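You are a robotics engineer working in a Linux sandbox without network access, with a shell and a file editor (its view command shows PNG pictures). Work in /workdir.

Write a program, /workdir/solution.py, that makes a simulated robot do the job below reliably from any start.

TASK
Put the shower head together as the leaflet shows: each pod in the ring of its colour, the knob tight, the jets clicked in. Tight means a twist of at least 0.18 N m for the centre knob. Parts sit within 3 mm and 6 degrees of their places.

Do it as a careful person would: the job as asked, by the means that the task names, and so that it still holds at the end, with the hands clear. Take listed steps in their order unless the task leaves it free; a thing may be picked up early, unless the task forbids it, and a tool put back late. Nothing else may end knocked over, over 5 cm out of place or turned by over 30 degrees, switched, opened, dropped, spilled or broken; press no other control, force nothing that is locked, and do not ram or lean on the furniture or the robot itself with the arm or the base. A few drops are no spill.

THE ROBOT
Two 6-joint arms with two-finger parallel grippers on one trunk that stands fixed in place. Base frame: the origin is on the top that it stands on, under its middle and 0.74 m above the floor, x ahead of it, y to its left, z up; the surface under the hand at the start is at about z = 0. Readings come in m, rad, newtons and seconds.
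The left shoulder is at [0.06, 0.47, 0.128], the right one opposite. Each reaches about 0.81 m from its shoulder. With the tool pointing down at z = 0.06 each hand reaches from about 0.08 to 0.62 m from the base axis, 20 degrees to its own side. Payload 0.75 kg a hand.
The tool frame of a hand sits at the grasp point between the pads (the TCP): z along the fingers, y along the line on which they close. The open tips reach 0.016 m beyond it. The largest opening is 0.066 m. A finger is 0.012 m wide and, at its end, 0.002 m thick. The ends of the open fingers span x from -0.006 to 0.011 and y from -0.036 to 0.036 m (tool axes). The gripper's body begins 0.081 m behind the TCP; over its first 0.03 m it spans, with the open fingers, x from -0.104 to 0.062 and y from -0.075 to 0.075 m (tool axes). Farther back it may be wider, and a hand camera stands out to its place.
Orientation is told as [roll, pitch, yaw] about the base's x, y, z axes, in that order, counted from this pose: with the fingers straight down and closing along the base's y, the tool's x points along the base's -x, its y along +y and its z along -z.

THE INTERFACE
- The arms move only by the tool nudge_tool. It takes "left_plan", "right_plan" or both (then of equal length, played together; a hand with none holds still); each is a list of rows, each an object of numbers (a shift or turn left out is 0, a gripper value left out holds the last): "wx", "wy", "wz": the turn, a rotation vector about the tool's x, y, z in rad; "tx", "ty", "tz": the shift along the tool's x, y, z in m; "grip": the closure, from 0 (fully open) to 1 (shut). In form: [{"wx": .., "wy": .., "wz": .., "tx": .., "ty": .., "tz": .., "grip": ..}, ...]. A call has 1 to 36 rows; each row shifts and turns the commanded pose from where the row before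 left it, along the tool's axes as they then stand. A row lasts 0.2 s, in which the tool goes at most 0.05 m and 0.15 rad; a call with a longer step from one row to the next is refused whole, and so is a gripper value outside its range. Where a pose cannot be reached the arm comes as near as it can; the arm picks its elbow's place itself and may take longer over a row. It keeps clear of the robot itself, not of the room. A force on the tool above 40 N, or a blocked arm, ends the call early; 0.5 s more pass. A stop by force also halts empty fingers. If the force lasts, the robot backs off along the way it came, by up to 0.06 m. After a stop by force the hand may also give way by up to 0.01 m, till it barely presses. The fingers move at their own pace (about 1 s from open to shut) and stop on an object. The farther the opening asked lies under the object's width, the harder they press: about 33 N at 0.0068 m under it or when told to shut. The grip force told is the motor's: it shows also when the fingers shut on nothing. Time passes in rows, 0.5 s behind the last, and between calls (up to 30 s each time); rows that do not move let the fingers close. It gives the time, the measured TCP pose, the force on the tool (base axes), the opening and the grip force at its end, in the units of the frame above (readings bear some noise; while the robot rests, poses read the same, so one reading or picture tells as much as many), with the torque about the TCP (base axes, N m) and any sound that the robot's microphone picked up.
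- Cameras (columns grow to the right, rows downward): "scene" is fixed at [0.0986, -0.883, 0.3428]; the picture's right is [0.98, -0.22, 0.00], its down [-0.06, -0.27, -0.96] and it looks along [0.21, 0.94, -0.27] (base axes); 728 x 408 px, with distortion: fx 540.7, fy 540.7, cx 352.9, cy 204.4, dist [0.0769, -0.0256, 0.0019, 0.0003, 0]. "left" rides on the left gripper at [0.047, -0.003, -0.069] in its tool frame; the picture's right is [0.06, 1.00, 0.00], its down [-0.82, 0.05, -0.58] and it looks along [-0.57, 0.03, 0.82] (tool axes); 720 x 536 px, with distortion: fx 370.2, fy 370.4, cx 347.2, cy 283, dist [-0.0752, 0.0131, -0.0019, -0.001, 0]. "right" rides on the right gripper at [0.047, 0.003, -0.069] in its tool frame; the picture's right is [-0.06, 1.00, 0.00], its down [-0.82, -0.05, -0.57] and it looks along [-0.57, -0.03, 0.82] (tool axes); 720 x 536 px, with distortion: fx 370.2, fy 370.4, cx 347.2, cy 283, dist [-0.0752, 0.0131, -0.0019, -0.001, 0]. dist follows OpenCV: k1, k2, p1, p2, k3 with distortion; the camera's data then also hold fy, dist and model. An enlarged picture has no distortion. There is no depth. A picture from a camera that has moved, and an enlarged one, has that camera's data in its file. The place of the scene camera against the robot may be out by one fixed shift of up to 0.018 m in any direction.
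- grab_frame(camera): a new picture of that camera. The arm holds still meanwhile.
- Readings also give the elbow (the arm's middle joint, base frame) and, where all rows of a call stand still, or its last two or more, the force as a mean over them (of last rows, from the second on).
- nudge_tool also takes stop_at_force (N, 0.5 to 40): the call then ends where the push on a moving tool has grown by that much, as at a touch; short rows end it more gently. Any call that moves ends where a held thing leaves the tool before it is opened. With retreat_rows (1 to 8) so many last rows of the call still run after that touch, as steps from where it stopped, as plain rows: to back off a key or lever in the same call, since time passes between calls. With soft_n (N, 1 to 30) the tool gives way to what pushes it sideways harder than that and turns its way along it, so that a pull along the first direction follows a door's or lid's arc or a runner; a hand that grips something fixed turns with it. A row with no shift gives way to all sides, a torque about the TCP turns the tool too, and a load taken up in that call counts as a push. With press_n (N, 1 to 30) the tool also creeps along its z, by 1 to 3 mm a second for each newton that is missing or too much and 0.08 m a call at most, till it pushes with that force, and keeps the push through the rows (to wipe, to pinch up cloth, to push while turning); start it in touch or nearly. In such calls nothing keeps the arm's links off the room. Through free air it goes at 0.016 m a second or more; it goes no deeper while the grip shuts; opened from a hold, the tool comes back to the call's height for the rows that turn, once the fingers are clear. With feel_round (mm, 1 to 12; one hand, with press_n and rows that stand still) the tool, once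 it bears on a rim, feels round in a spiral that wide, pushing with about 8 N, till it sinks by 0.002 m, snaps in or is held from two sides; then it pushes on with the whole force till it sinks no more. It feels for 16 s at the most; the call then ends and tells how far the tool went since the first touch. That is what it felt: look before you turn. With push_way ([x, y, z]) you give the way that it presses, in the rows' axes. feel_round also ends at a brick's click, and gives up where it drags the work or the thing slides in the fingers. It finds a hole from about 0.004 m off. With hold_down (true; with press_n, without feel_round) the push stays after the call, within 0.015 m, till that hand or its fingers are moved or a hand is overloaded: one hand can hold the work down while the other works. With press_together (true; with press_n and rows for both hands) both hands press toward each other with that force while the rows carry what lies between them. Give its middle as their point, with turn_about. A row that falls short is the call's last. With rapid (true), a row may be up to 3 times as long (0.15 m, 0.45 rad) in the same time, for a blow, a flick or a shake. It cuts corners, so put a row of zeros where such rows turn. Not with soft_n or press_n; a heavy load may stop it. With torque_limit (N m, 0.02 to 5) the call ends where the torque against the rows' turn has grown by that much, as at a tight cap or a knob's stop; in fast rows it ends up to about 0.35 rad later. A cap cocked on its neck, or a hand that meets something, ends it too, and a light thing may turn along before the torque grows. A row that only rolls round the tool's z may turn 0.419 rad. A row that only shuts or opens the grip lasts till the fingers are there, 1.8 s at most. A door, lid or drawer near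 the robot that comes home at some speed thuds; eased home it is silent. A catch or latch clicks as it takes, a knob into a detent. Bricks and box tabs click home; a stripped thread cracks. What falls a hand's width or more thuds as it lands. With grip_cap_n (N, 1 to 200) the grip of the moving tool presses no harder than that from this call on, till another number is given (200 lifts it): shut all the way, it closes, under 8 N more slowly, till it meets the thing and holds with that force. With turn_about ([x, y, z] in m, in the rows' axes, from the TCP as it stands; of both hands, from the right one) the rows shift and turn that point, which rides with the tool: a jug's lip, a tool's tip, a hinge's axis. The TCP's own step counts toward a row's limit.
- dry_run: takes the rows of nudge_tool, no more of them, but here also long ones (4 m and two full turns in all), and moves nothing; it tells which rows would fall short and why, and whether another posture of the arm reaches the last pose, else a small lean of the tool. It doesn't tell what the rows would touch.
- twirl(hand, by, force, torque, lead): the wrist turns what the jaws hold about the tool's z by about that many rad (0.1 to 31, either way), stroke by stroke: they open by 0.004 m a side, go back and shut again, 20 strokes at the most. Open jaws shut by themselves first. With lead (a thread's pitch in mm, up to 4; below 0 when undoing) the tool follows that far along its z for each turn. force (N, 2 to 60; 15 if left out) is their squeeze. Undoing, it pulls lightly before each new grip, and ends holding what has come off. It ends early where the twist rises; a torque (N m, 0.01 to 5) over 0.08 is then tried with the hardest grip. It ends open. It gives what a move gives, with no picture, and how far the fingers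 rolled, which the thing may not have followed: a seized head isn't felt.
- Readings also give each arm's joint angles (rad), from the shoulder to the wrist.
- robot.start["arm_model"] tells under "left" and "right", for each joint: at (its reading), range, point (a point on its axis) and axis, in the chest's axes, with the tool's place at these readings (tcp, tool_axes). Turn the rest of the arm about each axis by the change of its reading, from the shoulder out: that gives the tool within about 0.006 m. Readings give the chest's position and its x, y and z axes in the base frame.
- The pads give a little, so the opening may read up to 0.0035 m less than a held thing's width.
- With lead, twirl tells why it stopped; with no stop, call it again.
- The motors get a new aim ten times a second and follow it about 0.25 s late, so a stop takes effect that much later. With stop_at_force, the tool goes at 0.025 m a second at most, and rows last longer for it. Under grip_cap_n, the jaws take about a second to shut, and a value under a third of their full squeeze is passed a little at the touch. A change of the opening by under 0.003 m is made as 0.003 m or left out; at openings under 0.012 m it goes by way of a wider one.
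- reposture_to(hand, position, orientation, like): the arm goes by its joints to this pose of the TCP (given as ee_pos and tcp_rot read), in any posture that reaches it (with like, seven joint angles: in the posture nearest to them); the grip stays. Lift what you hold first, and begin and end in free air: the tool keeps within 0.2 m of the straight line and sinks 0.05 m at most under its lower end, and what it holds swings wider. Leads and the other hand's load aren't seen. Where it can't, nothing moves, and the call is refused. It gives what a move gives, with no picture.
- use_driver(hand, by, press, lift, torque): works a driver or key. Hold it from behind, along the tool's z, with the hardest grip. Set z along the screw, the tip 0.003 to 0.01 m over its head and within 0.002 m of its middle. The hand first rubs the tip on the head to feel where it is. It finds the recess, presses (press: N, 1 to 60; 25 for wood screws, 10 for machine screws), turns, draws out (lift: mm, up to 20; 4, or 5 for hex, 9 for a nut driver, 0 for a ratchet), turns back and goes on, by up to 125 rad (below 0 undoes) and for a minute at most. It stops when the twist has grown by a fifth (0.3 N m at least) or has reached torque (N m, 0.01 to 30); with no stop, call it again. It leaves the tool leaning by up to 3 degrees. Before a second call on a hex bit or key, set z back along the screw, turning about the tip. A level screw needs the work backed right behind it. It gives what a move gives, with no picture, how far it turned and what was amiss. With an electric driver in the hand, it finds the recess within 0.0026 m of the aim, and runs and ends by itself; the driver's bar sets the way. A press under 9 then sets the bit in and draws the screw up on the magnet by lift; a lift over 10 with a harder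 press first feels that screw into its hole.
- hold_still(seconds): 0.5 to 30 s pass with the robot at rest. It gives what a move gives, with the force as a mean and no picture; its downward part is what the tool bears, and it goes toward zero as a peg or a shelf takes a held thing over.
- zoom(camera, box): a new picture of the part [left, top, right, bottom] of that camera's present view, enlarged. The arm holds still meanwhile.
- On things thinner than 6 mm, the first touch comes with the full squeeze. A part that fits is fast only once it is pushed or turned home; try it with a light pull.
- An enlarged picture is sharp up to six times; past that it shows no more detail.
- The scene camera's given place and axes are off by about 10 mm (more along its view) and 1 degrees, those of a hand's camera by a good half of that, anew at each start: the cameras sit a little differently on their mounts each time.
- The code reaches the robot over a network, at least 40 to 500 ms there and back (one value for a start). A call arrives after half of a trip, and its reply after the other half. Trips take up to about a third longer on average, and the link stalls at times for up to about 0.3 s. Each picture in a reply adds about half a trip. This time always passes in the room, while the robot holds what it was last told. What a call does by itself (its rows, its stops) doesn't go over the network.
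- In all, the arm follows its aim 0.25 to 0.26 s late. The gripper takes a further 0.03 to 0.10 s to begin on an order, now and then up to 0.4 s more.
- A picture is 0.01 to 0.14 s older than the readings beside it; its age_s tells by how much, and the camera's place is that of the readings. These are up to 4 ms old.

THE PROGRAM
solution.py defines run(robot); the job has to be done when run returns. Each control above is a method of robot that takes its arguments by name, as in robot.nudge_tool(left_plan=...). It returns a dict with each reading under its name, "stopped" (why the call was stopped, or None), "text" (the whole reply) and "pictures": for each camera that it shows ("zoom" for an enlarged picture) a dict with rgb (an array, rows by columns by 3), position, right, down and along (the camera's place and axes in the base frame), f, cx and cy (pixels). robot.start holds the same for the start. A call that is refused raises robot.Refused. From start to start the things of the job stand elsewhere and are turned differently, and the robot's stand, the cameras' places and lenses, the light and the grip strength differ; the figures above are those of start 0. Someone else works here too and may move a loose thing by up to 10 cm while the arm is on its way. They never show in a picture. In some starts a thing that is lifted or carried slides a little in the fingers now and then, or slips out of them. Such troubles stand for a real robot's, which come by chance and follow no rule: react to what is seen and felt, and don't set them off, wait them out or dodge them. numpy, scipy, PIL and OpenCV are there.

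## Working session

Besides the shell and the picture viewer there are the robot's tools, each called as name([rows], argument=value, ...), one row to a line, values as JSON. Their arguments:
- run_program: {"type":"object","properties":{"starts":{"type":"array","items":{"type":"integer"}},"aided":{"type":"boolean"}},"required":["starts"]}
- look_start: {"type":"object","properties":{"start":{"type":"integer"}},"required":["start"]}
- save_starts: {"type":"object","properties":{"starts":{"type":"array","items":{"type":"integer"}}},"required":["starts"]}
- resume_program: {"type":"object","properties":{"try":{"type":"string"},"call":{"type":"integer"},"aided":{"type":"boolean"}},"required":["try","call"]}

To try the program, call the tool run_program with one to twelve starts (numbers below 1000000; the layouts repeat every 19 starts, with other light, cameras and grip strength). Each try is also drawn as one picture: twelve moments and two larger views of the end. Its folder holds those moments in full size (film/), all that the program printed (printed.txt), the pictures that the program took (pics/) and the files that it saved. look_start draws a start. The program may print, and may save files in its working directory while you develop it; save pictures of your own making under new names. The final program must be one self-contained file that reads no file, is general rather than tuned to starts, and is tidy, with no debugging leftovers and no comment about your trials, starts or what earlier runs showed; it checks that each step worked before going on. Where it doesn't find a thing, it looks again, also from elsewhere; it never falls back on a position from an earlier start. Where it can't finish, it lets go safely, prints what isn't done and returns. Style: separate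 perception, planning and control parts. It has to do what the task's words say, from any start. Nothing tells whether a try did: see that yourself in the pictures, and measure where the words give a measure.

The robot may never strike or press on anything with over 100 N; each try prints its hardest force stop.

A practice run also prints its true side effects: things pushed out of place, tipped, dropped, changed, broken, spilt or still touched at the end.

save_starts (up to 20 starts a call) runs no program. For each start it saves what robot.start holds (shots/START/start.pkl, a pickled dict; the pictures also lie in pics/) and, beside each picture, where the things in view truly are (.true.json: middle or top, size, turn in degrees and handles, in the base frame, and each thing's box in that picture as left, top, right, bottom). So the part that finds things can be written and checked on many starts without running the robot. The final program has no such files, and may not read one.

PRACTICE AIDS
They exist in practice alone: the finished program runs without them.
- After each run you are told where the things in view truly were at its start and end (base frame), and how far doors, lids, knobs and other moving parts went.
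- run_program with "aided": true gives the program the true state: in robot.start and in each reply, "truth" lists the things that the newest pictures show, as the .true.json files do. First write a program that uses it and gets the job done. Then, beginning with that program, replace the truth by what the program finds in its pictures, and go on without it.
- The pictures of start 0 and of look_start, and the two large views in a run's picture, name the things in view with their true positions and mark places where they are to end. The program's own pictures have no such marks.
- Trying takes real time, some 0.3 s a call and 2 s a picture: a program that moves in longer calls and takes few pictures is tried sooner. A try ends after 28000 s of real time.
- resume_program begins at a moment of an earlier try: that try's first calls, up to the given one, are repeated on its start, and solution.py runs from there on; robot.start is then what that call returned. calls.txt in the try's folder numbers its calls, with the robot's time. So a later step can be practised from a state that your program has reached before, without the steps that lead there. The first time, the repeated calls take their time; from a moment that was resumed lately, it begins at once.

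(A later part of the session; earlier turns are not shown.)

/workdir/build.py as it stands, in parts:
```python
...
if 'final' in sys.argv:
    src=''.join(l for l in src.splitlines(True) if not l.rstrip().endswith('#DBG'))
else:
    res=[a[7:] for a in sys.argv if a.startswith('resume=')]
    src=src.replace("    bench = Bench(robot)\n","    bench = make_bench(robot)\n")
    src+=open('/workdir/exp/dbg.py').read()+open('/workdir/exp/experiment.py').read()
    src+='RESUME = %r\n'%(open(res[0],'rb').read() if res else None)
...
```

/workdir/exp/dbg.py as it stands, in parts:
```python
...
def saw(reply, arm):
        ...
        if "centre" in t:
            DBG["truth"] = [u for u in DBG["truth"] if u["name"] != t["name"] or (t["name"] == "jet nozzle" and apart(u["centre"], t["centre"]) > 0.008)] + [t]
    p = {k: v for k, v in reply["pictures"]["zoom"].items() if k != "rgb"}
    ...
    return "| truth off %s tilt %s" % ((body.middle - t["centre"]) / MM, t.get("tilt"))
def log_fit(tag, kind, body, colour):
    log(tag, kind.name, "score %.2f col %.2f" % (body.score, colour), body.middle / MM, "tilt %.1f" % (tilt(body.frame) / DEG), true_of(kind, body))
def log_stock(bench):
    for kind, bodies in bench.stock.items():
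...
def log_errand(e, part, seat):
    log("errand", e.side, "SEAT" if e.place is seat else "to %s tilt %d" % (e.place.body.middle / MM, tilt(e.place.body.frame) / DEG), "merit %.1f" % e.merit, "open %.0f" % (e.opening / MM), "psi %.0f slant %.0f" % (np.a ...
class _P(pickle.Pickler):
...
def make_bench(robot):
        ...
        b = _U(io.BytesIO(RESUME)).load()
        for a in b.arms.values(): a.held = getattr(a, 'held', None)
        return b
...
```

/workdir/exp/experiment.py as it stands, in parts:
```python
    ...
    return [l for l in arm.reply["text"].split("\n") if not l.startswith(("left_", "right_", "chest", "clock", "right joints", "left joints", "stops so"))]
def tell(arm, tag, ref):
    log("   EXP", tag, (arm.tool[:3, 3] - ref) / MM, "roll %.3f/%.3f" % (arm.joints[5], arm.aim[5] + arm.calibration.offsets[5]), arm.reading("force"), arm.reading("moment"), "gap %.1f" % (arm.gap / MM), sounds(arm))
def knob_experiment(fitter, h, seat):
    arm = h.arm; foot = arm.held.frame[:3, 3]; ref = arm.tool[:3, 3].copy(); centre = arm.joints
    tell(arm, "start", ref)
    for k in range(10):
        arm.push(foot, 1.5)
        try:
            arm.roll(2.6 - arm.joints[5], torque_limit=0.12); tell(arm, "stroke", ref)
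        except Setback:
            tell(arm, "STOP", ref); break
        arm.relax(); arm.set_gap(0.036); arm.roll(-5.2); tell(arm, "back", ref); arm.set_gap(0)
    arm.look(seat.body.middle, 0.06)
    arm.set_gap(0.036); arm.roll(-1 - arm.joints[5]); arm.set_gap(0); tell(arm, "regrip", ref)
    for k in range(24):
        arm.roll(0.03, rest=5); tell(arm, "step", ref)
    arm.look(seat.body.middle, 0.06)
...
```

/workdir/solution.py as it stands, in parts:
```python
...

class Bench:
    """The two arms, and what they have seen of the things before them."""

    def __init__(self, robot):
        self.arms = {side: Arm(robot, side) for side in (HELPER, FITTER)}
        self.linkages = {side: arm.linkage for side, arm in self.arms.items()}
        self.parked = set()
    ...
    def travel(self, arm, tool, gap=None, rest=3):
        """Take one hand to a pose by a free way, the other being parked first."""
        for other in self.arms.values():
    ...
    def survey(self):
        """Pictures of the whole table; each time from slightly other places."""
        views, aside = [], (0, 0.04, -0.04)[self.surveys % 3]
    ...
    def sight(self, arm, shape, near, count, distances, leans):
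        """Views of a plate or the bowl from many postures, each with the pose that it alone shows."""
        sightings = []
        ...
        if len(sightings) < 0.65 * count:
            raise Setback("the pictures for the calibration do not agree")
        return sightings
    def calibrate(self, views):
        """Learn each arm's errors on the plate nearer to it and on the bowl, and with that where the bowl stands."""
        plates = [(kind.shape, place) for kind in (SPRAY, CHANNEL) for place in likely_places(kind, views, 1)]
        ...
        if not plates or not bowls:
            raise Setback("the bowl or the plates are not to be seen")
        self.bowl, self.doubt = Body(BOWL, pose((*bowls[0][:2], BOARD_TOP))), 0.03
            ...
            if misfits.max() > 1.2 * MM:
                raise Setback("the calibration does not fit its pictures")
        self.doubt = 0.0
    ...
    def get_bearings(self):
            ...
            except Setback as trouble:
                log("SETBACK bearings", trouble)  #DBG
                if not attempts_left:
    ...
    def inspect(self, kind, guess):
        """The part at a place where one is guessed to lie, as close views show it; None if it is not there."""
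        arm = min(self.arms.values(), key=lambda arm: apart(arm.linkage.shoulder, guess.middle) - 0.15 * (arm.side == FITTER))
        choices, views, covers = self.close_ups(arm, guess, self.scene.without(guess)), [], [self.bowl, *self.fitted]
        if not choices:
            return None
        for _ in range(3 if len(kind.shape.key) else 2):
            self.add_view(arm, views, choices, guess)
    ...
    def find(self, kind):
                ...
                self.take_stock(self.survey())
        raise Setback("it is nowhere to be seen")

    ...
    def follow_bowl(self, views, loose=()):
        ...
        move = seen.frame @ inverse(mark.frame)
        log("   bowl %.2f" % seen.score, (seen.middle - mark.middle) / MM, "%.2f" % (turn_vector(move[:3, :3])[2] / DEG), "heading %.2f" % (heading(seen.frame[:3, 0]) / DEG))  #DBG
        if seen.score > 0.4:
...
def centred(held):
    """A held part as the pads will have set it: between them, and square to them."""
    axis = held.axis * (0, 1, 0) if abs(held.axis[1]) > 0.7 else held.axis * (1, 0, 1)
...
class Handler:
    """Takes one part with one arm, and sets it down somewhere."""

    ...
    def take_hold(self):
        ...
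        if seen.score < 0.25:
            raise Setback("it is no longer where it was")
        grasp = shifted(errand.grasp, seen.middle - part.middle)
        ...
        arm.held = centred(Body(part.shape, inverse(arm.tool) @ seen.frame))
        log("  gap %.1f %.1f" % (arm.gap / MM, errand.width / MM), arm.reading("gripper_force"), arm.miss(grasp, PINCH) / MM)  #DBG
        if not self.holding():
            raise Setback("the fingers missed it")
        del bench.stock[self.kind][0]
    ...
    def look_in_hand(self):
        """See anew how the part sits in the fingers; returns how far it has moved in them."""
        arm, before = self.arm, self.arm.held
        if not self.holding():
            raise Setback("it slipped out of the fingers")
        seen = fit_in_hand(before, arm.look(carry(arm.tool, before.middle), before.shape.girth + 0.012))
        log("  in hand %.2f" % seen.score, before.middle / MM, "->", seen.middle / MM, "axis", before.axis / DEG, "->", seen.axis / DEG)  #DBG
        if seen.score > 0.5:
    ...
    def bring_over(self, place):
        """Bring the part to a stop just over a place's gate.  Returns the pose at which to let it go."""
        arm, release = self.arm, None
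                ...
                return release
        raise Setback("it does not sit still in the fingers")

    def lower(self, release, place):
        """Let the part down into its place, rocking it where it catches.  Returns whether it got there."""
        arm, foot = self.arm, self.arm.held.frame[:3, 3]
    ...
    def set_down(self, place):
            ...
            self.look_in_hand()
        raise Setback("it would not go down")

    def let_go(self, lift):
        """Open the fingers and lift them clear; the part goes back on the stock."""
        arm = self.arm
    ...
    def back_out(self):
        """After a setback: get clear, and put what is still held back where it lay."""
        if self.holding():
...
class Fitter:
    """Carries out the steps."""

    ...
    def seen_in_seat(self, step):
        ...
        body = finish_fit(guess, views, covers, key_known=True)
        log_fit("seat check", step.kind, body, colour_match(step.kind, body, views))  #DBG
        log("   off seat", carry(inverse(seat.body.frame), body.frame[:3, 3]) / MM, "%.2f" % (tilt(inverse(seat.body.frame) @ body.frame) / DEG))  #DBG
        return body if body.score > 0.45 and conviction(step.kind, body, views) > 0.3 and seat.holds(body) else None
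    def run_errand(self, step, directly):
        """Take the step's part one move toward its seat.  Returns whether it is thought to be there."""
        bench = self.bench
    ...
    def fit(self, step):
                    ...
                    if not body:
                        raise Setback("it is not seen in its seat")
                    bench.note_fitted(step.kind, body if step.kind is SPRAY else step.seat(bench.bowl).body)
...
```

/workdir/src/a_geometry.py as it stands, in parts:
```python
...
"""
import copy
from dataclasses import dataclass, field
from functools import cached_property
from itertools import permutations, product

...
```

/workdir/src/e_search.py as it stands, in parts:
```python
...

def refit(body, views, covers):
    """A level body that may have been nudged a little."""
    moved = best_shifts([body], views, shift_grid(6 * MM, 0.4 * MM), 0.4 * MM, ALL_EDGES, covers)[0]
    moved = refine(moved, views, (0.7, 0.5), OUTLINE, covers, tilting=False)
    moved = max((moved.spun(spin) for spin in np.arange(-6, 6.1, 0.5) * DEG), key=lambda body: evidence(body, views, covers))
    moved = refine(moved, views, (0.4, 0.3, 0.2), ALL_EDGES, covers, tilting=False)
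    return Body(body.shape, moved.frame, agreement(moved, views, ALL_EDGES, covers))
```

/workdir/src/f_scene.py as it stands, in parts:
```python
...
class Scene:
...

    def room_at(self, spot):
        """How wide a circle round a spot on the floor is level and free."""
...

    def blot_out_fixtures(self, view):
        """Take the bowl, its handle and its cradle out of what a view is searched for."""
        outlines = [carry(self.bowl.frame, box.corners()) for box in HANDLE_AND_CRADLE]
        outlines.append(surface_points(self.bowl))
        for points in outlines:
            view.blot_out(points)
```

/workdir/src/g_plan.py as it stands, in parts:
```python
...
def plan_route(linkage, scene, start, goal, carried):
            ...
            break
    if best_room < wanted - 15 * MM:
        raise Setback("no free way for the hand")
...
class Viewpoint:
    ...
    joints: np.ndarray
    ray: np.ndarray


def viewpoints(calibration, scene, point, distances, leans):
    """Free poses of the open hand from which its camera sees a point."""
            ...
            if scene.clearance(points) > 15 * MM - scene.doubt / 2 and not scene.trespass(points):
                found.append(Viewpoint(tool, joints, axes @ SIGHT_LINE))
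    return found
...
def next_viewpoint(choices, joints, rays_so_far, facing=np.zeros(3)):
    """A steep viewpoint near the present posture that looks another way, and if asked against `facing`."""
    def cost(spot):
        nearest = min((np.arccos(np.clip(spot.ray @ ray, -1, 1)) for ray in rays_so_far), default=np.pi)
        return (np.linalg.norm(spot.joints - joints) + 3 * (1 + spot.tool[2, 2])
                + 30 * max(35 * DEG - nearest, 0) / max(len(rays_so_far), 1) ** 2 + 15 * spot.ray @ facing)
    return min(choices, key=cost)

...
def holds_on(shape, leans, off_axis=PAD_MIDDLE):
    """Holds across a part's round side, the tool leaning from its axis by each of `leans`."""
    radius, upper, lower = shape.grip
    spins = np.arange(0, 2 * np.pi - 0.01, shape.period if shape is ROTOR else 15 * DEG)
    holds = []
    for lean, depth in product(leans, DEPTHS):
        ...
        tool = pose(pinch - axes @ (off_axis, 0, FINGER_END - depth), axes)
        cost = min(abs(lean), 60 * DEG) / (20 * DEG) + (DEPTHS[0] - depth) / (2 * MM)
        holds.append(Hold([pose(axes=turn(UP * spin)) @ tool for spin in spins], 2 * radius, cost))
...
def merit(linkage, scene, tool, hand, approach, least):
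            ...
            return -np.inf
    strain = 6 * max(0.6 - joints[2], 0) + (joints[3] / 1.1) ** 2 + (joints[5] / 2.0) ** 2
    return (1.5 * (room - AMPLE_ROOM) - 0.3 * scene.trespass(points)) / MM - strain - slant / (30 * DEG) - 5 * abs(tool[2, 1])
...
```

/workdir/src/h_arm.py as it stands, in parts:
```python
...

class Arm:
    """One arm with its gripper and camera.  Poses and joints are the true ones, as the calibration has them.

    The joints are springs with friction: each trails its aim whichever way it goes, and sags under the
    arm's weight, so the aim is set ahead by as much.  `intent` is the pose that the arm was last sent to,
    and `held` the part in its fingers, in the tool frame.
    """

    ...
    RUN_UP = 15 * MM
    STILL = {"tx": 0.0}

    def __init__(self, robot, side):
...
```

View /workdir/v/a.jpg

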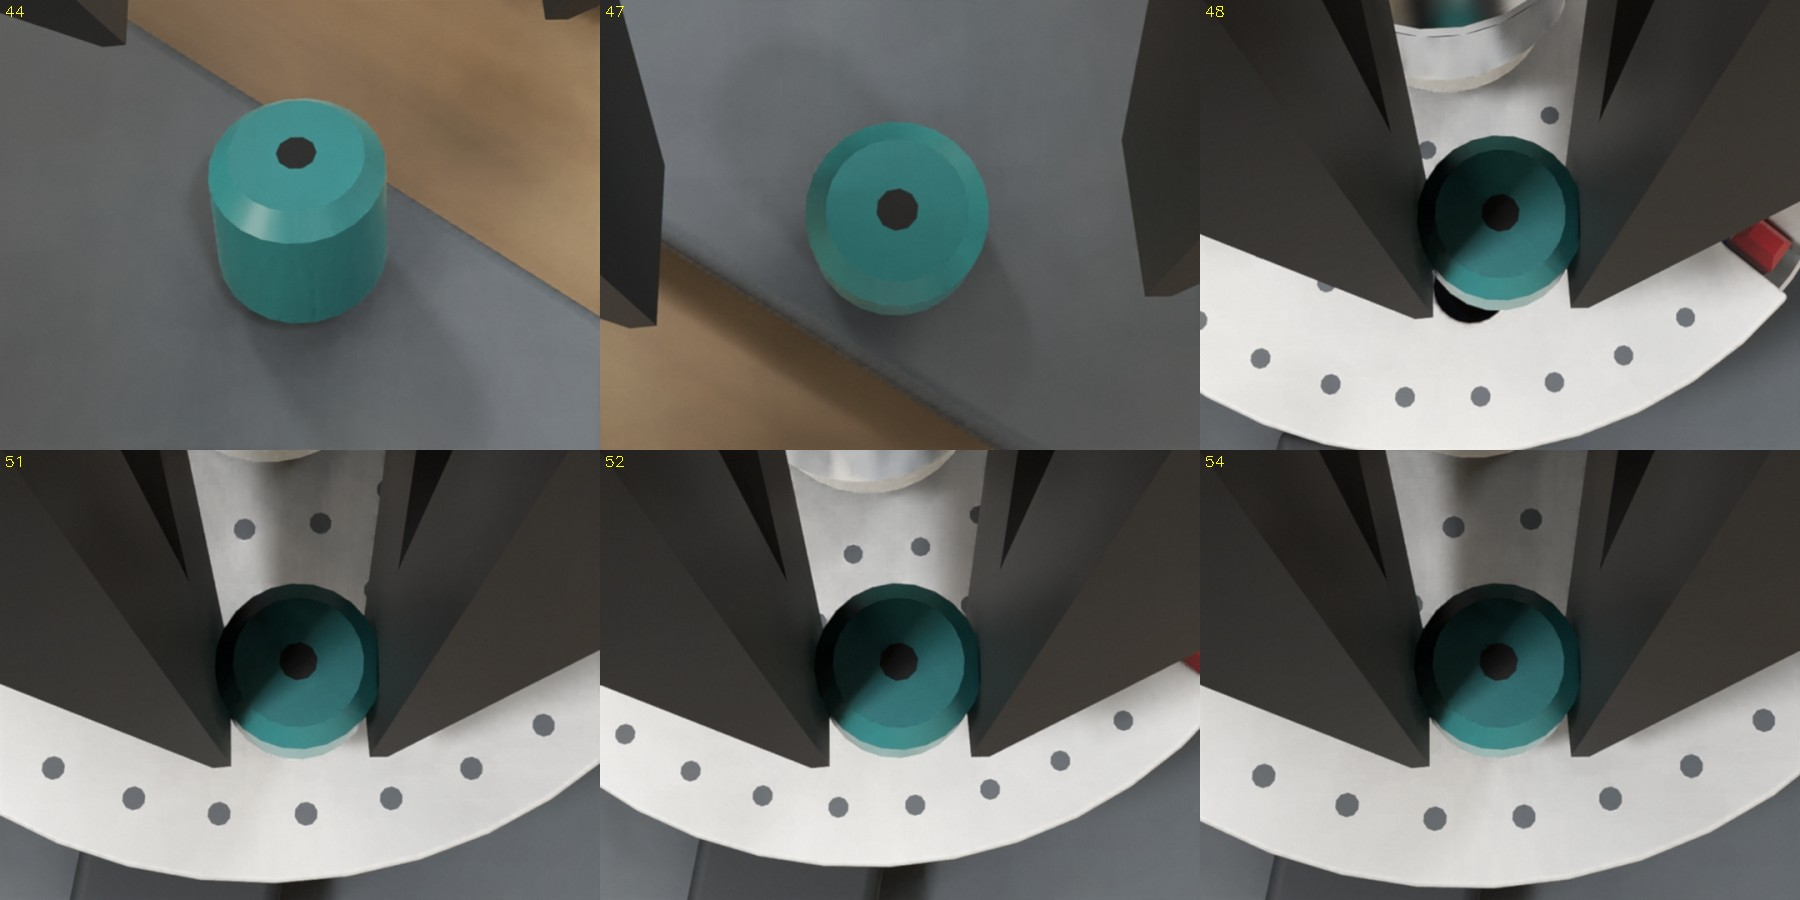

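```bash
cd /workdir && cp -r src src_bak_016 && python - <<'E'
import re
def sub(f,a,b,n=1):
    s=open(f).read(); assert s.count(a)>=1,(f,a); open(f,'w').write(s.replace(a,b,n))
# ---- arm
f='src/h_arm.py'
sub(f,'''    arm's weight, so the aim is set ahead by as much.  `intent` is the pose that the arm was last sent to,
    and `held` the part in its fingers, in the tool frame.
''','''    arm's weight, so the aim is set ahead by as much.  `intent` is the pose that the arm was last sent to,
    `held` the part in its fingers, in the tool frame, and `sounds` what was heard during its moves.
''')
sub(f,"        self.held = None\n        self.forget_aim()","        self.held, self.sounds = None, []\n        self.forget_aim()")
s=open(f).read()
a=s.index("    def fix_aim(self):"); b=s.index("    def rows_to(self")
s=s[:a]+'''    def fix_aim(self):
        """In free air, set the aim outright, so that it is known."""
        aim = self.aim_for(self.joints)
        tool = self.linkage.forward(aim)
        angles = Rotation.from_matrix(tool[:3, :3] @ FINGERS_DOWN).as_euler("xyz")
        with suppress(self.robot.Refused):
            self.reply = self.robot.reposture_to(hand=self.side, position=tool[:3, 3].tolist(), orientation=angles.tolist(),
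                                                 like=list(self.reading("joint angles")))
            self.aim, self.aim_known = aim, not self.reply["stopped"]

    def play(self, rows, **options):
        """Run rows; raises Stopped if they end early."""
        for first in range(0, len(rows), 36):
            self.reply = self.robot.nudge_tool(**{f"{self.side}_plan": rows[first:first + 36]}, **options)
            self.sounds += re.findall(r"^heard: (.*)", self.reply["text"], re.MULTILINE)
            log_reply(self)  #DBG
            if self.reply["stopped"]:
                self.forget_aim()
                raise Stopped(self.reply["stopped"])
            if "out of reach" in self.reply["text"] or self.aim[2] < self.NEARLY_STRAIGHT:
                self.aim_known = False

'''+s[b:]
s=s.replace('''    STILL = {"tx": 0.0}\n''','''    NEARLY_STRAIGHT = 0.35\n    STILL = {"tx": 0.0}\n''')
s=s.replace('''        allowance = np.zeros(3)
        for gain''','''        self.fix_aim()
        allowance = np.zeros(3)
        for gain''')
a=s.index("    def push(self"); b=s.index("    def relax(self")
s=s[:a]+'''    def catch_up(self, point):
        """Take the height at which a point of the tool has come to rest for the intended one."""
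        self.intent = shifted(self.intent, UP * self.miss(self.intent, point)[2])

    def push(self, point, force):
        """Bear straight down through a point of the tool, with about this force, till the next move."""
        self.catch_up(point)
        self.play(self.rows_to(self.pushing_aim(self.linkage.joints(self.intent), point, force), 5 * MM) + [self.STILL] * 5)

    def rock(self, point, force, radius, twist):
        """Bear down, and go once round a small circle about the intended place, twisting to and fro."""
        self.catch_up(point)
        pivot, rows = carry(self.intent, point), []
        for shift in [*circle(radius, 10), (radius, 0), (0, 0)]:
            tool = pose(pivot + (*shift, 0), turn(UP * twist * shift[1] / radius)) @ pose(-pivot) @ self.intent
            rows += self.rows_to(self.pushing_aim(self.linkage.joints(tool), point, force), 0.04) + [self.STILL]
        self.play(rows + [self.STILL] * 3)

    def roll(self, angle, step=0.4, rest=2, **options):
        """Turn the hand about its own axis, by at most `step` in a row."""
        count = int(abs(angle) / step) + 1
        self.aim = self.aim + np.eye(6)[5] * angle
        self.intent = self.intent @ pose(axes=turn(UP * angle))
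        self.play([{"wz": float(angle / count)}] * count + [self.STILL] * rest, **options)

'''+s[b:]
s=s.replace('''class Arm:
''','''class Stopped(Setback):
    """A move ended early."""


class Arm:
''')
s=s.replace('''    def line_up(self''','''    def close_in(self, goal, point):
        """Come down carefully to a pose at which the fingers stand round or on something."""
        self.line_up(shifted(goal, UP * 13 * MM), point, 1.2 * MM)
        self.sink(self.miss(goal, point)[2] - 3 * MM)
        for too_high in (7 * MM, 4 * MM):
            if self.miss(goal, point)[2] > too_high:
                raise Setback("the fingers met something")
            if self.miss(goal, point)[2] > MM:
                self.sink(self.miss(goal, point)[2] - 0.5 * MM)
        log("  closed in", self.miss(goal, point) / MM)  #DBG

    def line_up(self''')
# order: line_up before close_in
a=s.index("    def close_in("); b=s.index("    def line_up("); c=s.index("    def miss(")
s=s[:a]+s[b:c]+s[a:b]+s[c:]
open(f,'w').write(s)
sub('src/a_geometry.py',"import copy\n","import copy\nimport re\nfrom contextlib import suppress\n")
# ---- refit
f='src/e_search.py'
s=open(f).read(); a=s.index("def refit(")
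s=s[:a]+'''def refit(body, views, covers):
    """A level body that may have been nudged a little."""
    spun = [body.spun(spin) for spin in np.arange(-6, 6.1, 1) * DEG]
    guesses = best_shifts(spun, views, shift_grid(7 * MM, 0.4 * MM), 0.4 * MM, ALL_EDGES, covers)[:3]
    fits = [refine(guess, views, (0.5, 0.4, 0.3, 0.2), ALL_EDGES, covers, tilting=False) for guess in guesses]
    best = max(fits, key=lambda fit: evidence(fit, views, covers))
    return Body(body.shape, best.frame, agreement(best, views, ALL_EDGES, covers))
'''
open(f,'w').write(s)
# ---- scene
f='src/f_scene.py'
sub(f,'''    def room_at(self, spot):''','''    def let_fall(self, body):
        """A body moved straight down till it meets something."""
        while self.clearance(surface_points(body)) > 0:
            body = Body(body.shape, shifted(body.frame, -UP * 2 * MM))
        return body

    def could_bear(self, body, tolerance):
        """Whether a body rests on something, neither afloat nor sunk in."""
        return abs(self.clearance(surface_points(body))) < tolerance

    def room_at(self, spot):''')
sub(f,'''    def blot_out_fixtures(self, view):
        """Take the bowl, its handle and its cradle out of what a view is searched for."""
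        outlines = [carry(self.bowl.frame, box.corners()) for box in HANDLE_AND_CRADLE]
        outlines.append(surface_points(self.bowl))
        for points in outlines:
            view.blot_out(points)
''','''    def hidden_share(self, body, eye):
        """How much of a body the bowl and the parts hide from the eye."""
        points = surface_points(body)
        return np.any([cover.hides(points, eye) for cover in (self.bowl, *self.parts)], axis=0).mean()

    def blot_out(self, view):
        """Take all that is here, with the handle and the cradle, out of what a view is searched for."""
        for box in HANDLE_AND_CRADLE:
            view.blot_out(carry(self.bowl.frame, box.corners()))
        for body in (self.bowl, *self.parts):
            view.blot_out(surface_points(body))
''')
# ---- plan
f='src/g_plan.py'
sub(f,"    if best_room < wanted - 15 * MM:","    if best_room < min(wanted, 0) - 3 * MM - scene.doubt / 2:")
sub(f,'''    ray: np.ndarray


def viewpoints''','''    eye: np.ndarray
    ray: np.ndarray
    hidden: float = 0.0


def viewpoints''')
sub(f,"Viewpoint(tool, joints, axes @ SIGHT_LINE)","Viewpoint(tool, joints, carry(tool, camera), axes @ SIGHT_LINE)")
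sub(f,'''    """A steep viewpoint near the present posture that looks another way, and if asked against `facing`."""''','''    """A steep, clear viewpoint near the present posture that looks another way, and if asked against `facing`."""''')
sub(f,"3 * (1 + spot.tool[2, 2])\n","3 * (1 + spot.tool[2, 2]) + 20 * spot.hidden\n")
sub(f,"    return min(choices, key=cost)","    if not choices:\n        raise Setback(\"no place to look from\")\n    return min(choices, key=cost)")
sub(f,"strain = 6 * max(0.6 - joints[2], 0) + (joints[3]","strain = 6 * max(0.6 - joints[2], 0) + 40 * max(0.42 - joints[2], 0) + (joints[3]")
sub(f,"cost = min(abs(lean), 60 * DEG) / (20 * DEG) + (DEPTHS[0] - depth) / (2 * MM)","end_on = abs(lean - 28 * DEG) < 13 * DEG\n        cost = min(abs(lean), 60 * DEG) / (20 * DEG) + (DEPTHS[0] - depth) / (2 * MM) + 1.5 * end_on")
sub(f,'''the tool leaning from its axis by each of `leans`."""''','''the tool leaning from its axis by each of `leans`.

    Those in which the hand's camera sees the part end on cost more, as its tilt is then hard to tell.
    """''')
open(f,'a').write('''

def plan_press(linkage, scene, body):
    """The best pose of the shut hand with its tips on a body's top, and the point of the tips that touches."""
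    choices = []
    for lean in SEATING_LEANS:
        tip, axes = np.array([PAD_MIDDLE + 3.5 * MM * np.sign(lean), 0, FINGER_END]), tool_axes(0, lean)
        tool = pose(UP * body.shape.height - axes @ tip, axes)
        hold = Hold([pose(axes=turn(UP * spin)) @ tool for spin in np.arange(0, 360, 15) * DEG], 0, abs(lean) / (10 * DEG))
        totals = [merit(linkage, scene, body.frame @ tool, hand_points(0), LIFT, 0) - hold.cost for tool in hold.tools]
        choices.append((max(totals), body.frame @ hold.tools[np.argmax(totals)], tip))
    best, tool, tip = max(choices, key=lambda choice: choice[0])
    if not np.isfinite(best):
        raise Setback("no room to press on it")
    return tool, tip


def plan_turning_grasp(linkage, body, roll):
    """The pose of the hand round a standing body, its axis on the body's and its wrist at this roll."""
    joints = linkage.joints(body.frame @ holds_on(body.shape, [0], 0)[0].tools[0])
    return linkage.forward(np.r_[joints[:5], roll])
''')
E
cat > src/i_job.py <<'E'


# =============================================================================
# The job: getting to know the bench
# =============================================================================

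FITTER, HELPER = "right", "left"
SURVEY_LANES = {"right": (-0.06, -0.22, -0.38), "left": (0.04, 0.17, 0.31)}
SURVEY_STOPS = ((0.22, -0.1), (0.29, 0.0), (0.33, 0.3))
PARKED = {"right": pose((0.3, -0.42, 0.2), FINGERS_DOWN), "left": pose((0.3, 0.42, 0.2), FINGERS_DOWN)}


class Bench:
    """The two arms, and what they have seen of the things before them.

    `wanted` counts the parts of each kind that are still to be fitted, and `stock` lists where they are
    thought to lie, the likeliest first.
    """

    def __init__(self, robot):
        self.arms = {side: Arm(robot, side) for side in (HELPER, FITTER)}
        self.linkages = {side: arm.linkage for side, arm in self.arms.items()}
        self.parked = set()
        self.bowl, self.doubt, self.rings = None, 0.0, {}
        self.wanted = {kind: 1 for kind in (FLOW_LIMITER, MINERAL_POD, CARBON_POD, CLAY_POD, CHANNEL, MASSAGE_ROTOR, SPRAY, CENTRE_KNOB)}
        self.wanted[JET_NOZZLE] = 4
        self.stock, self.fitted = {}, []
        self.surveys = 0

    @property
    def work(self):
        """The shower head as far as it is built, and the fixtures round it."""
        return Scene(self.bowl, self.fitted, self.doubt)

    @property
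    def covers(self):
        return [self.bowl, *self.fitted]

    @property
    def scene(self):
        return self.work.having(*(body for kind, bodies in self.stock.items() for body in bodies[:self.wanted[kind]]))

    def travel(self, arm, tool, gap=None, rest=3):
        """Take one hand to a pose by a free way, the other being parked first."""
        for other in self.arms.values():
            if other is not arm:
                self.park(other)
        self.parked.discard(arm.side)
        self.move(arm, tool, gap, rest)

    def move(self, arm, tool, gap=None, rest=3):
        if not arm.aim_known:
            arm.fix_aim()
        corners = [np.clip(arm.linkage.joints(tool), Linkage.LOW, Linkage.HIGH)]
        try:
            if self.bowl:
                carried = [hand_points(arm.gap), surface_points(arm.held) if arm.held else hand_points(arm.gap if gap is None else gap)]
                corners = plan_route(arm.linkage, self.scene, arm.joints, corners[0], np.vstack(carried))
            arm.follow(corners, gap=gap, rest=rest)
        except Setback:
            arm.rise(LIFT)
            raise

    def park(self, arm):
        if arm.side not in self.parked:
            self.move(arm, PARKED[arm.side], rest=0)
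            self.parked.add(arm.side)

    def view_from(self, arm, spot, point, radius, rest=4):
        self.travel(arm, spot.tool, WIDE_OPEN, rest=rest)
        return arm.look(point, radius)

    def survey(self):
        """Pictures of the whole table; each time from slightly other places."""
        views, aside = [], (0, 0.04, -0.04)[self.surveys % 3]
        self.surveys += 1
        for arm in self.arms.values():
            for k, y in enumerate(SURVEY_LANES[arm.side]):
                for x, lean in SURVEY_STOPS[::1 - 2 * (k % 2)]:
                    self.travel(arm, pose((x, y + aside, 0.2), tool_axes(-6 * aside, lean)), WIDE_OPEN)
                    views.append(arm.look())
        return views

    def sight(self, arm, shape, near, count, distances, leans):
        """Views of a plate or the bowl from many postures, each with the pose that it alone shows."""
        sightings = []
        for spot in varied_viewpoints(viewpoints(arm.calibration, self.scene, near, distances, leans), count):
            view = self.view_from(arm, spot, near, 0.07, rest=7)
            sightings.append(Sighting(shape, view, near, 0.04))
        log("sight", arm.side, np.array([s.body.score for s in sightings]), len(in_accord(sightings)))  #DBG
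        sightings = in_accord(sightings)
        if len(sightings) < 0.65 * count:
            raise Setback("the pictures for the calibration do not agree")
        return sightings

    def calibrate(self, views):
        """Learn each arm's errors on the plate nearer to it and on the bowl, and with that where the bowl stands."""
        plates = [(kind.shape, place) for kind in (SPRAY, CHANNEL) for place in likely_places(kind, views, 1)]
        bowls = [place for place in likely_places(BODY, views, 3) if all(apart(place, other) > 0.08 for _, other in plates)]
        if not plates or not bowls:
            raise Setback("the bowl or the plates are not to be seen")
        self.bowl, self.doubt = Body(BOWL, pose((*bowls[0][:2], BOARD_TOP))), 0.03
        sightings = []
        for side, count, distances, leans in ((FITTER, 6, (0.16, 0.2), (-0.2, 0, 0.2, 0.4)), (HELPER, 4, (0.2, 0.24), (0.2, 0.4, 0.6))):
            arm = self.arms[side]
            shape, place = min(plates, key=lambda plate: apart(plate[1], arm.linkage.shoulder))
            own = self.sight(arm, shape, place, 8, (0.17, 0.23), (-0.3, 0, 0.3))
            adjust(own)
            if side == FITTER:
                self.bowl.frame[:2, 3] = self.bowl_by([view for view in views if view.calibration is arm.calibration]).middle[:2]
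            self.doubt = 0.015
            sightings += own + self.sight(arm, BOWL, self.bowl.middle, count, distances, leans)
            bodies, misfits = adjust(sightings)
            self.bowl = bodies[BOWL]
            log("adjust", misfits / MM, self.bowl.frame[:3, 3] / MM, tilt(self.bowl.frame) / DEG, heading(self.bowl.frame[:3, 0]) / DEG, "\n  ", arm.calibration.errors / np.r_[[DEG] * 6, [MM] * 3, [DEG] * 3])  #DBG
            if misfits.max() > 1.2 * MM:
                raise Setback("the calibration does not fit its pictures")
        self.doubt = 0.0
        self.rings = ring_centres(self.bowl, [sighting.view for sighting in sightings if sighting.shape is BOWL])

    def bowl_by(self, views):
        for view in views:
            view.update()
        return rough_fit(BODY, views, self.bowl.middle, 0.045)

    def take_stock(self, views):
        for view in views:
            view.update()
            self.work.blot_out(view)
        stock = take_stock({kind: count for kind, count in self.wanted.items() if count}, views)
        self.stock = {kind: [body for body in bodies if self.work.could_bear(body, 9 * MM)] for kind, bodies in stock.items()}
        log_stock(self)  #DBG

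    def get_bearings(self):
        for attempts_left in (2, 1, 0):
            try:
                views = self.survey()
                self.calibrate(views)
                return self.take_stock(views)
            except Setback as trouble:
                log("SETBACK bearings", trouble)  #DBG
                if not attempts_left:
                    raise

    def close_ups(self, arm, point, scene, body=None, leans=(0.05, 0.25, 0.45, 0.65)):
        """Viewpoints for a close look at a point, each with the share of a body that is hidden from there."""
        choices = (viewpoints(arm.calibration, scene, point, (0.17,), leans)
                   or viewpoints(arm.calibration, scene, point, (0.22, 0.27), leans))
        for spot in choices if body else ():
            spot.hidden = self.work.hidden_share(body, spot.eye)
        return choices

    def add_view(self, arm, views, choices, body, facing=np.zeros(3)):
        spot = next_viewpoint(choices, arm.joints, [unit(body.middle - view.eye) for view in views], facing)
        views.append(self.view_from(arm, spot, body.middle, body.shape.girth + 0.022))

    def credible(self, kind, body, views):
        """Whether a fit shows a loose part of this kind."""
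        return (body.score > 0.5 and conviction(kind, body, views) > 0.33 and self.work.could_bear(body, 6 * MM)
                and all(np.linalg.norm(body.middle - other.middle) > 8 * MM for other in self.fitted if other.shape is body.shape))

    def inspect(self, kind, guess):
        """The part at a place where one is guessed to lie, as close views show it; None if it is not there."""
        arm = min(self.arms.values(), key=lambda arm: apart(arm.linkage.shoulder, guess.middle) - 0.15 * (arm.side == FITTER))
        choices, views = self.close_ups(arm, guess.middle, self.scene.without(guess), guess), []
        if not choices:
            return None
        for _ in range(3 if len(kind.shape.key) else 2):
            self.add_view(arm, views, choices, guess)
        body = fit_anyhow(kind.shape, views, guess.middle, 0.016, kind.tilts, self.covers)
        if 20 * DEG < tilt(body.frame) < 160 * DEG and body.score > 0.35:
            self.add_view(arm, views, choices, body, facing=body.axis)
            body = fit_anyhow(kind.shape, views, body.middle, 0.005, kind.tilts, self.covers)
        log_fit("inspect " + arm.side, kind, body, colour_match(kind, body, views), "bear %.1f" % (self.work.clearance(surface_points(body)) / MM))  #DBG
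        return body if self.credible(kind, body, views) else None

    def search_bowl(self, kind):
        """Put a part that lies in the bowl, or on what is fitted in it, first in the stock."""
        arm, views = self.arms[FITTER], []
        choices = self.close_ups(arm, self.bowl.middle, self.scene, leans=(-0.25, 0, 0.25))
        for _ in range(3):
            self.add_view(arm, views, choices, self.bowl)
        guesses = [self.work.let_fall(Body(kind.shape, self.bowl.frame @ pose((*spot, 0.08)))) for spot in [(0, 0), *circle(0.03, 8)]]
        fits = [fit_anyhow(kind.shape, views, guess.middle, 0.014, kind.tilts, self.covers) for guess in guesses]
        fits = [body for body in fits if self.credible(kind, body, views)]
        log("search bowl", [(round(body.score, 2), body.middle / MM) for body in fits])  #DBG
        self.stock[kind][:0] = sorted(fits, key=lambda body: -body.score)[:1]

    def search_table(self, kind):
        self.take_stock(self.survey())

    def find(self, kind):
        """A part of this kind that is not yet fitted; it is put first in the stock.  A missing one is searched for."""
        searches = [self.search_table, self.search_bowl, self.search_table, self.search_table]
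        while searches or self.stock[kind]:
            if searches and len(self.stock[kind]) < self.wanted[kind]:
                searches.pop(0)(kind)
                continue
            body = self.inspect(kind, self.stock[kind][0])
            if body:
                self.stock[kind] = [body, *self.stock[kind][1:self.wanted[kind]]]
                return body
            del self.stock[kind][0]
        raise Lost("it is nowhere to be seen")

    def note_fitted(self, kind, body):
        del self.stock[kind][0]
        self.wanted[kind] -= 1
        self.fitted.append(body)
        if kind is SPRAY:
            self.bowl.frame = body.frame @ pose(-UP * carry(inverse(self.bowl.frame), body.frame[:3, 3])[2])

    def look_over_work(self, body):
        """Two views of the bowl that show a body in it.  The bowl is not fixed, so they also tell anew where it stands."""
        arm, views = self.arms[FITTER], []
        choices = self.close_ups(arm, self.bowl.middle, self.scene, body)
        for _ in range(2):
            self.add_view(arm, views, choices, self.bowl)
        mark = next((part for part in self.fitted if part.shape is SPRAY_PLATE), self.bowl)
        seen = refit(mark, views, [part for part in (*self.fitted, body) if part is not mark])
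        move = seen.frame @ inverse(mark.frame)
        log("   bowl %.2f" % seen.score, (seen.middle - mark.middle) / MM, "%.2f" % (turn_vector(move[:3, :3])[2] / DEG), "heading %.2f" % (heading(seen.frame[:3, 0]) / DEG))  #DBG
        for part in self.covers if seen.score > 0.4 else ():
            part.frame = move @ part.frame
        return views


class Lost(Setback):
    """A part is not to be found."""


# =============================================================================
# The job: handling the parts
# =============================================================================

PINCH = np.array([PAD_MIDDLE, 0, 13 * MM])
ROCKING = ((2.5 * MM, 1.5 * DEG), (3.5 * MM, 2.5 * DEG), (4.5 * MM, 3.5 * DEG))


def centred(held):
    """A held part as the pads will have set it: between them, and square to them."""
    axis = held.axis * (0, 1, 0) if abs(held.axis[1]) > 0.7 else held.axis * (1, 0, 1)
    axes = turn(np.cross(held.axis, unit(axis))) @ held.frame[:3, :3]
    return body_at(held.shape, held.middle * (1, 0, 1), axes)


class Handler:
    """Takes one part with one arm, and sets it down somewhere."""

    def __init__(self, bench, kind, errand):
        self.bench, self.kind, self.errand = bench, kind, errand
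        self.arm, self.part = bench.arms[errand.side], bench.stock[kind][0]
        self.headroom = max(LIFT, bench.scene.rise_from_bowl(self.part))

    def holding(self):
        return self.arm.held is not None and -5 * MM < self.arm.gap - self.errand.width < 2 * MM

    def pick_up(self):
        bench, arm, part, errand = self.bench, self.arm, self.part, self.errand
        bench.travel(arm, shifted(errand.grasp, UP * self.headroom), errand.opening)
        view = arm.look(part.middle, part.shape.girth + 0.01)
        seen = best_shifts([part], [view], shift_grid(4 * MM, 0.2 * MM), 0.3 * MM, ALL_EDGES, bench.covers)[0]
        log("  hover", "%.2f" % seen.score, (seen.middle - part.middle) / MM)  #DBG
        if seen.score < 0.25:
            raise Setback("it is no longer where it was")
        arm.close_in(shifted(errand.grasp, seen.middle - part.middle), PINCH)
        arm.set_gap(0)
        arm.held = centred(Body(part.shape, inverse(arm.tool) @ seen.frame))
        del bench.stock[self.kind][0]
        log("  gap %.1f %.1f" % (arm.gap / MM, errand.width / MM), arm.reading("gripper_force"), arm.miss(errand.grasp, PINCH) / MM)  #DBG
        if not self.holding():
            raise Setback("the fingers missed it")
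        arm.rise(self.headroom)

    def look_in_hand(self):
        """See anew how the part sits in the fingers; returns how far it has moved in them."""
        arm, before = self.arm, self.arm.held
        if not self.holding():
            raise Setback("it slipped out of the fingers")
        seen = fit_in_hand(before, arm.look(carry(arm.tool, before.middle), before.shape.girth + 0.012))
        log("  in hand %.2f" % seen.score, before.middle / MM, "->", seen.middle / MM, "axis", before.axis / DEG, "->", seen.axis / DEG)  #DBG
        if seen.score > 0.5:
            arm.held = seen
        return np.linalg.norm(arm.held.frame[:3, 3] - before.frame[:3, 3])

    def bring_over(self, place):
        """Bring the part to a stop just over a place's gate.  Returns the pose at which to let it go."""
        arm, release = self.arm, None
        for _ in range(6):
            nearest = None if release is None else place.release_pose(release, arm.held)
            if nearest is None or np.linalg.norm(turn_vector(nearest[:3, :3] @ release[:3, :3].T)) > 4 * DEG:
                release = plan_release(arm.linkage, self.bench.scene, arm.tool, arm.held, self.errand.width, place)
                self.bench.travel(arm, shifted(release, UP * place.approach))
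                self.look_in_hand()
                continue
            release = nearest
            arm.line_up(shifted(release, UP * (place.gate + 4 * MM)), arm.held.frame[:3, 3], place.tolerance)
            if self.look_in_hand() < place.tolerance:
                return release
        raise Setback("it does not sit still in the fingers")

    def lower(self, release, place):
        """Let the part down into its place, rocking it where it catches.  Returns whether it got there."""
        arm, foot = self.arm, self.arm.held.frame[:3, 3]
        rockings = list(ROCKING) if place.gate else []

        def height():
            return arm.miss(release, foot)[2]

        while height() > place.slack or not place.gate and height() > MM:
            before = height()
            arm.sink(min(8 * MM, before + 1.5 * MM))
            log("   sunk", arm.miss(release, foot) / MM, arm.reading("force"))  #DBG
            if place.slack < height() < before - 4 * MM:
                continue
            arm.push(foot, 5 if place.gate else 1)
            caught = height()
            log("   pushed", arm.miss(release, foot) / MM, arm.reading("force"))  #DBG
            while rockings and height() > max(place.slack, caught - 1.5 * MM):
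                arm.rock(foot, 3, *rockings.pop(0))
                log("   rocked", arm.miss(release, foot) / MM, arm.reading("force"))  #DBG
            if height() < place.slack or height() > min(caught, before - 2.5 * MM) - 1.5 * MM:
                break
            arm.catch_up(foot)
        return height() < place.slack

    def set_down(self, place):
        for _ in range(3):
            release = self.bring_over(place)
            if self.lower(release, place):
                return self.let_go(place.approach)
            self.arm.glide(shifted(release, UP * place.approach))
            self.look_in_hand()
        raise Setback("it would not go down")

    def let_go(self, lift):
        """Open the fingers and lift them clear; the part goes back on the stock."""
        arm = self.arm
        arm.relax()
        if arm.held:
            self.bench.stock[self.kind].insert(0, self.bench.work.let_fall(Body(arm.held.shape, arm.tool @ arm.held.frame)))
            arm.held = None
        arm.set_gap(max(self.errand.width + LETTING_GO, arm.gap))
        arm.rise(lift)

    def back_out(self):
        """After a setback: get clear, and put what is still held back where it lay."""
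        arm, grasp = self.arm, self.errand.grasp
        if self.holding():
            arm.rise(max(10 * MM, self.bench.scene.rise_from_bowl(Body(arm.held.shape, arm.tool @ arm.held.frame))))
            self.bench.travel(arm, shifted(grasp, UP * self.headroom))
            arm.come_down(shifted(grasp, UP * 8 * MM))
            arm.sink(max(arm.miss(grasp, PINCH)[2], MM))
        self.let_go(self.headroom)


# =============================================================================
# The job: making seated parts fast
# =============================================================================

STROKE = 5.2
PRESS_FORCES = (6, 10, 14, 18, 22, 26, 30)


def tighten(bench, seat, knob):
    """Screw the knob down, stroke by stroke, till the wrist meets the twist that it needs."""
    arm, opening = bench.arms[FITTER], 2 * KNOB.radius + LETTING_GO
    rise = carry(inverse(seat.frame), knob.frame[:3, 3])[2]
    grasp = plan_turning_grasp(arm.linkage, Body(KNOB, shifted(seat.frame, UP * rise)), -STROKE / 2)
    bench.travel(arm, shifted(grasp, UP * LIFT), opening + LETTING_GO)
    try:
        arm.close_in(grasp, PINCH)
        arm.set_gap(0)
        arm.sink(2.5 * MM)
        knob_experiment(arm, opening, rise)  #DBG
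    finally:
        arm.relax()
        arm.set_gap(opening)
        arm.rise(LIFT)
    return True


def click_in(bench, seat, jet):
    """Press on a jet with the shut fingertips, harder and harder.  Returns whether it was heard to snap in."""
    arm = bench.arms[FITTER]
    tool, tip = plan_press(arm.linkage, bench.scene.without(bench.stock[JET_NOZZLE][0]), seat)
    bench.travel(arm, shifted(tool, UP * LIFT), 0.0)
    arm.line_up(shifted(tool, UP * 6 * MM), tip, MM)
    arm.sounds.clear()
    with suppress(Stopped):
        arm.sink(arm.miss(tool, tip)[2])
        for force in PRESS_FORCES:
            arm.push(tip, force)
            log("   press", force, arm.miss(tool, tip) / MM, arm.reading("force"), "slant %.0f" % (180 - tilt(tool) / DEG))  #DBG
            if any("snap" in sound for sound in arm.sounds):
                break
    arm.relax()
    arm.rise(LIFT)
    return any("snap" in sound for sound in arm.sounds)


# =============================================================================
# The job: the leaflet's steps
# =============================================================================

@dataclass(frozen=True)
class Step:
    """A part, its seat, and how it is made fast.  Heights are in the bowl's frame, in mm; see Place for their meaning."""

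    kind: Kind
    height: float
    gate: float
    approach: float
    slack: float = 1.7
    centre: tuple = (0, 0)
    fasten: object = None

    def seat(self, bowl):
        shape = self.kind.shape
        return Place(Body(shape, bowl.frame @ pose((*self.centre, self.height * MM))), (self.approach - self.height) * MM,
                     (self.gate - self.height) * MM, self.slack * MM, 0.75 * MM, keyed=len(shape.key) > 0)


def leaflet_steps(rings):
    return [*(Step(kind, 6, gate=12, approach=47, slack=3, centre=tuple(centre)) for kind, centre in rings.items()),
            Step(CHANNEL, 22, gate=52, approach=76),
            Step(MASSAGE_ROTOR, 26, gate=38, approach=76),
            Step(SPRAY, 39, gate=52, approach=76),
            Step(CENTRE_KNOB, 53, gate=64, approach=76, slack=8, fasten=tighten),
            *(Step(JET_NOZZLE, 39, gate=43, approach=62, slack=2.6, centre=tuple(centre), fasten=click_in)
              for centre in circle(JET_CIRCLE, 4, 0.5))]


class Fitter:
    """Carries out the steps."""

    ATTEMPTS = 14

    def __init__(self, bench):
        self.bench, self.handler = bench, None

    def check_seat(self, step):
        """The part of a step as pictures show it in its seat, and how far it stands above it."""
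        bench = self.bench
        views = bench.look_over_work(step.seat(bench.bowl).body)
        seat = step.seat(bench.bowl)
        shifts = shift_grid(1.2 * MM, 0.3 * MM, np.arange(0, seat.slack, 0.5 * MM))
        guess = best_shifts([seat.body], views, shifts, 0.3 * MM, ALL_EDGES if seat.keyed else OUTLINE, bench.covers)[0]
        body = finish_fit(guess, views, bench.covers, key_known=True)
        log_fit("seat check", step.kind, body, colour_match(step.kind, body, views))  #DBG
        log("   off seat", carry(inverse(seat.body.frame), body.frame[:3, 3]) / MM, "%.2f" % (tilt(inverse(seat.body.frame) @ body.frame) / DEG))  #DBG
        if not (body.score > 0.45 and conviction(step.kind, body, views) > 0.3 and seat.holds(body)):
            raise Setback("it is not seen in its seat")
        return body, (body.middle - seat.body.middle)[2]

    def run_errand(self, step, directly):
        """Take the step's part one move toward its seat.  Returns whether it is thought to be there."""
        bench = self.bench
        part, seat = bench.find(step.kind), step.seat(bench.bowl)
        if seat.holds(part):
            return True
        errand = plan_errand(bench.linkages, FITTER, bench.scene.without(part), part, seat if directly else None)
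        log_errand(errand, part, seat)  #DBG
        self.handler = Handler(bench, step.kind, errand)
        self.handler.pick_up()
        self.handler.set_down(errand.place)
        self.handler = None
        return errand.place is seat

    def finish(self, step):
        """Check a part that is thought to be in its seat, and make it fast."""
        bench = self.bench
        body, _ = self.check_seat(step)
        if step.fasten:
            checkpoint(bench, bench.arms[FITTER].robot, "fasten")  #DBG
            felt = step.fasten(bench, step.seat(bench.bowl).body, body)
            body, proud = self.check_seat(step)
            if proud > (1.5 * MM if felt else 0.5 * MM):
                raise Setback("it is not fast")
        bench.note_fitted(step.kind, body if step.kind is SPRAY else step.seat(bench.bowl).body)

    def clear_up(self):
        if self.handler:
            self.handler.back_out()
            self.handler = None

    def fit(self, step):
        """Carry out a step.  After two setbacks in a row the part is first set down elsewhere."""
        setbacks = 0
        for attempts_left in reversed(range(self.ATTEMPTS)):
            try:
                self.clear_up()
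                if self.run_errand(step, directly=setbacks < 2):
                    return self.finish(step)
                setbacks = 0
            except Setback as trouble:
                log("SETBACK", trouble)  #DBG
                setbacks += 1
                if isinstance(trouble, Lost) or not attempts_left:
                    raise
        raise Setback("it could not be brought to its seat")

    def withdraw(self):
        """Put down what is held, and take both hands clear."""
        for _ in range(3):
            with suppress(Setback):
                self.clear_up()
                for arm in self.bench.arms.values():
                    self.bench.park(arm)


def run(robot):
    bench = Bench(robot)
    fitter = Fitter(bench)
    try:
        if not bench.stock:  #DBG
            bench.get_bearings()  #DEDENT
        for step in leaflet_steps(bench.rings)[len(bench.fitted):]:
            checkpoint(bench, robot, step.kind.name)  #DBG
            fitter.fit(step)
        print("The shower head is put together.")
    except Setback as trouble:
        missing = ", ".join(f"{count} x {kind.name}" for kind, count in bench.wanted.items() if count)
        print(f"Given up, since {trouble}.  Not fitted: {missing}.")
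    finally:
        fitter.withdraw()
E
python - <<'E'
def sub(f,a,b,n=1):
    s=open(f).read(); assert s.count(a)>=1,(f,a); open(f,'w').write(s.replace(a,b,n))
f='/workdir/src/h_arm.py'
sub(f,'''    def sink(self''','''    def rise(self, height):
        """Go straight up."""
        self.glide(shifted(self.tool, UP * height))

    def sink(self''')
f='/workdir/src/i_job.py'
s=open(f).read()
blk='''

class Lost(Setback):
    """A part is not to be found."""
'''
s=s.replace(blk,'')
s=s.replace('''

class Bench:''',blk+'''

class Bench:''')
open(f,'w').write(s)
sub('/workdir/build.py',"    src=''.join(l for l in src.splitlines(True) if not l.rstrip().endswith('#DBG'))\n","    src=''.join(l[4:].replace('  #DEDENT','') if '#DEDENT' in l else l for l in src.splitlines(True) if not l.rstrip().endswith('#DBG'))\n")
f='/workdir/exp/dbg.py'
sub(f,"def log_fit(tag, kind, body, colour):","def log_reply(arm):\n    extra = [l[:230] for l in arm.reply['text'].split('\\n') if not l.startswith(('left_', 'right_', 'chest', 'clock', 'right joints', 'left joints', 'stops so'))]\n    if extra: log('  >>', extra)\ndef log_fit(tag, kind, body, colour, more=''):")
sub(f,'''true_of(kind, body))
def log_stock''','''true_of(kind, body), more)
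def log_stock''')
sub(f,"a.held = getattr(a, 'held', None)","a.held = getattr(a, 'held', None); a.sounds = []")
sub(f,"or (t[\"name\"] == \"jet nozzle\" and apart(u[\"centre\"], t[\"centre\"]) > 0.008)]","or (t[\"name\"] == \"jet nozzle\" and apart(u[\"centre\"], t[\"centre\"]) > 0.008)]")
open('/workdir/exp/experiment.py','w').write('''def tell(arm, tag, ref):
    log("   EXP", tag, (arm.tool[:3, 3] - ref) / MM, "roll %.3f/%.3f" % (arm.joints[5], arm.aim[5] + arm.calibration.offsets[5]), arm.reading("force"), arm.reading("moment"), "gap %.1f" % (arm.gap / MM), arm.reading("gripper_force"))
def knob_experiment(arm, opening, rise):
    ref = arm.tool[:3, 3].copy(); tell(arm, "start", ref); left = rise
    for k in range(12):
        try:
            arm.roll(STROKE, 0.4 if left > 1.6 * MM else 0.12, torque_limit=0.08); tell(arm, "stroke", ref)
        except Setback:
            tell(arm, "STOP", ref); break
        left -= STROKE / 2 / np.pi * MM
        arm.set_gap(opening); arm.roll(-STROKE); tell(arm, "back", ref); arm.set_gap(0)
    arm.relax(); arm.set_gap(opening); arm.roll(-1 - arm.joints[5]); arm.set_gap(0); tell(arm, "regrip", ref)
    for k in range(30):
        arm.roll(0.02 if k < 15 else 0.06, rest=4); tell(arm, "step", ref)
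    arm.look(arm.tool[:3, 3], 0.06)
''')
E
sed -n 60,100p src/h_arm.py >/dev/null; python build.py final && python -c "
import ast;ast.parse(open('solution.py').read())"; python build.py; which pyflakes; python -m pyflakes solution.py | head
```

```text
2097 lines
2194 lineswhich: no pyflakes in (/usr/local/sbin:/usr/local/bin:/usr/sbin:/usr/bin:/sbin:/bin)
python3.13: No module named pyflakes
```

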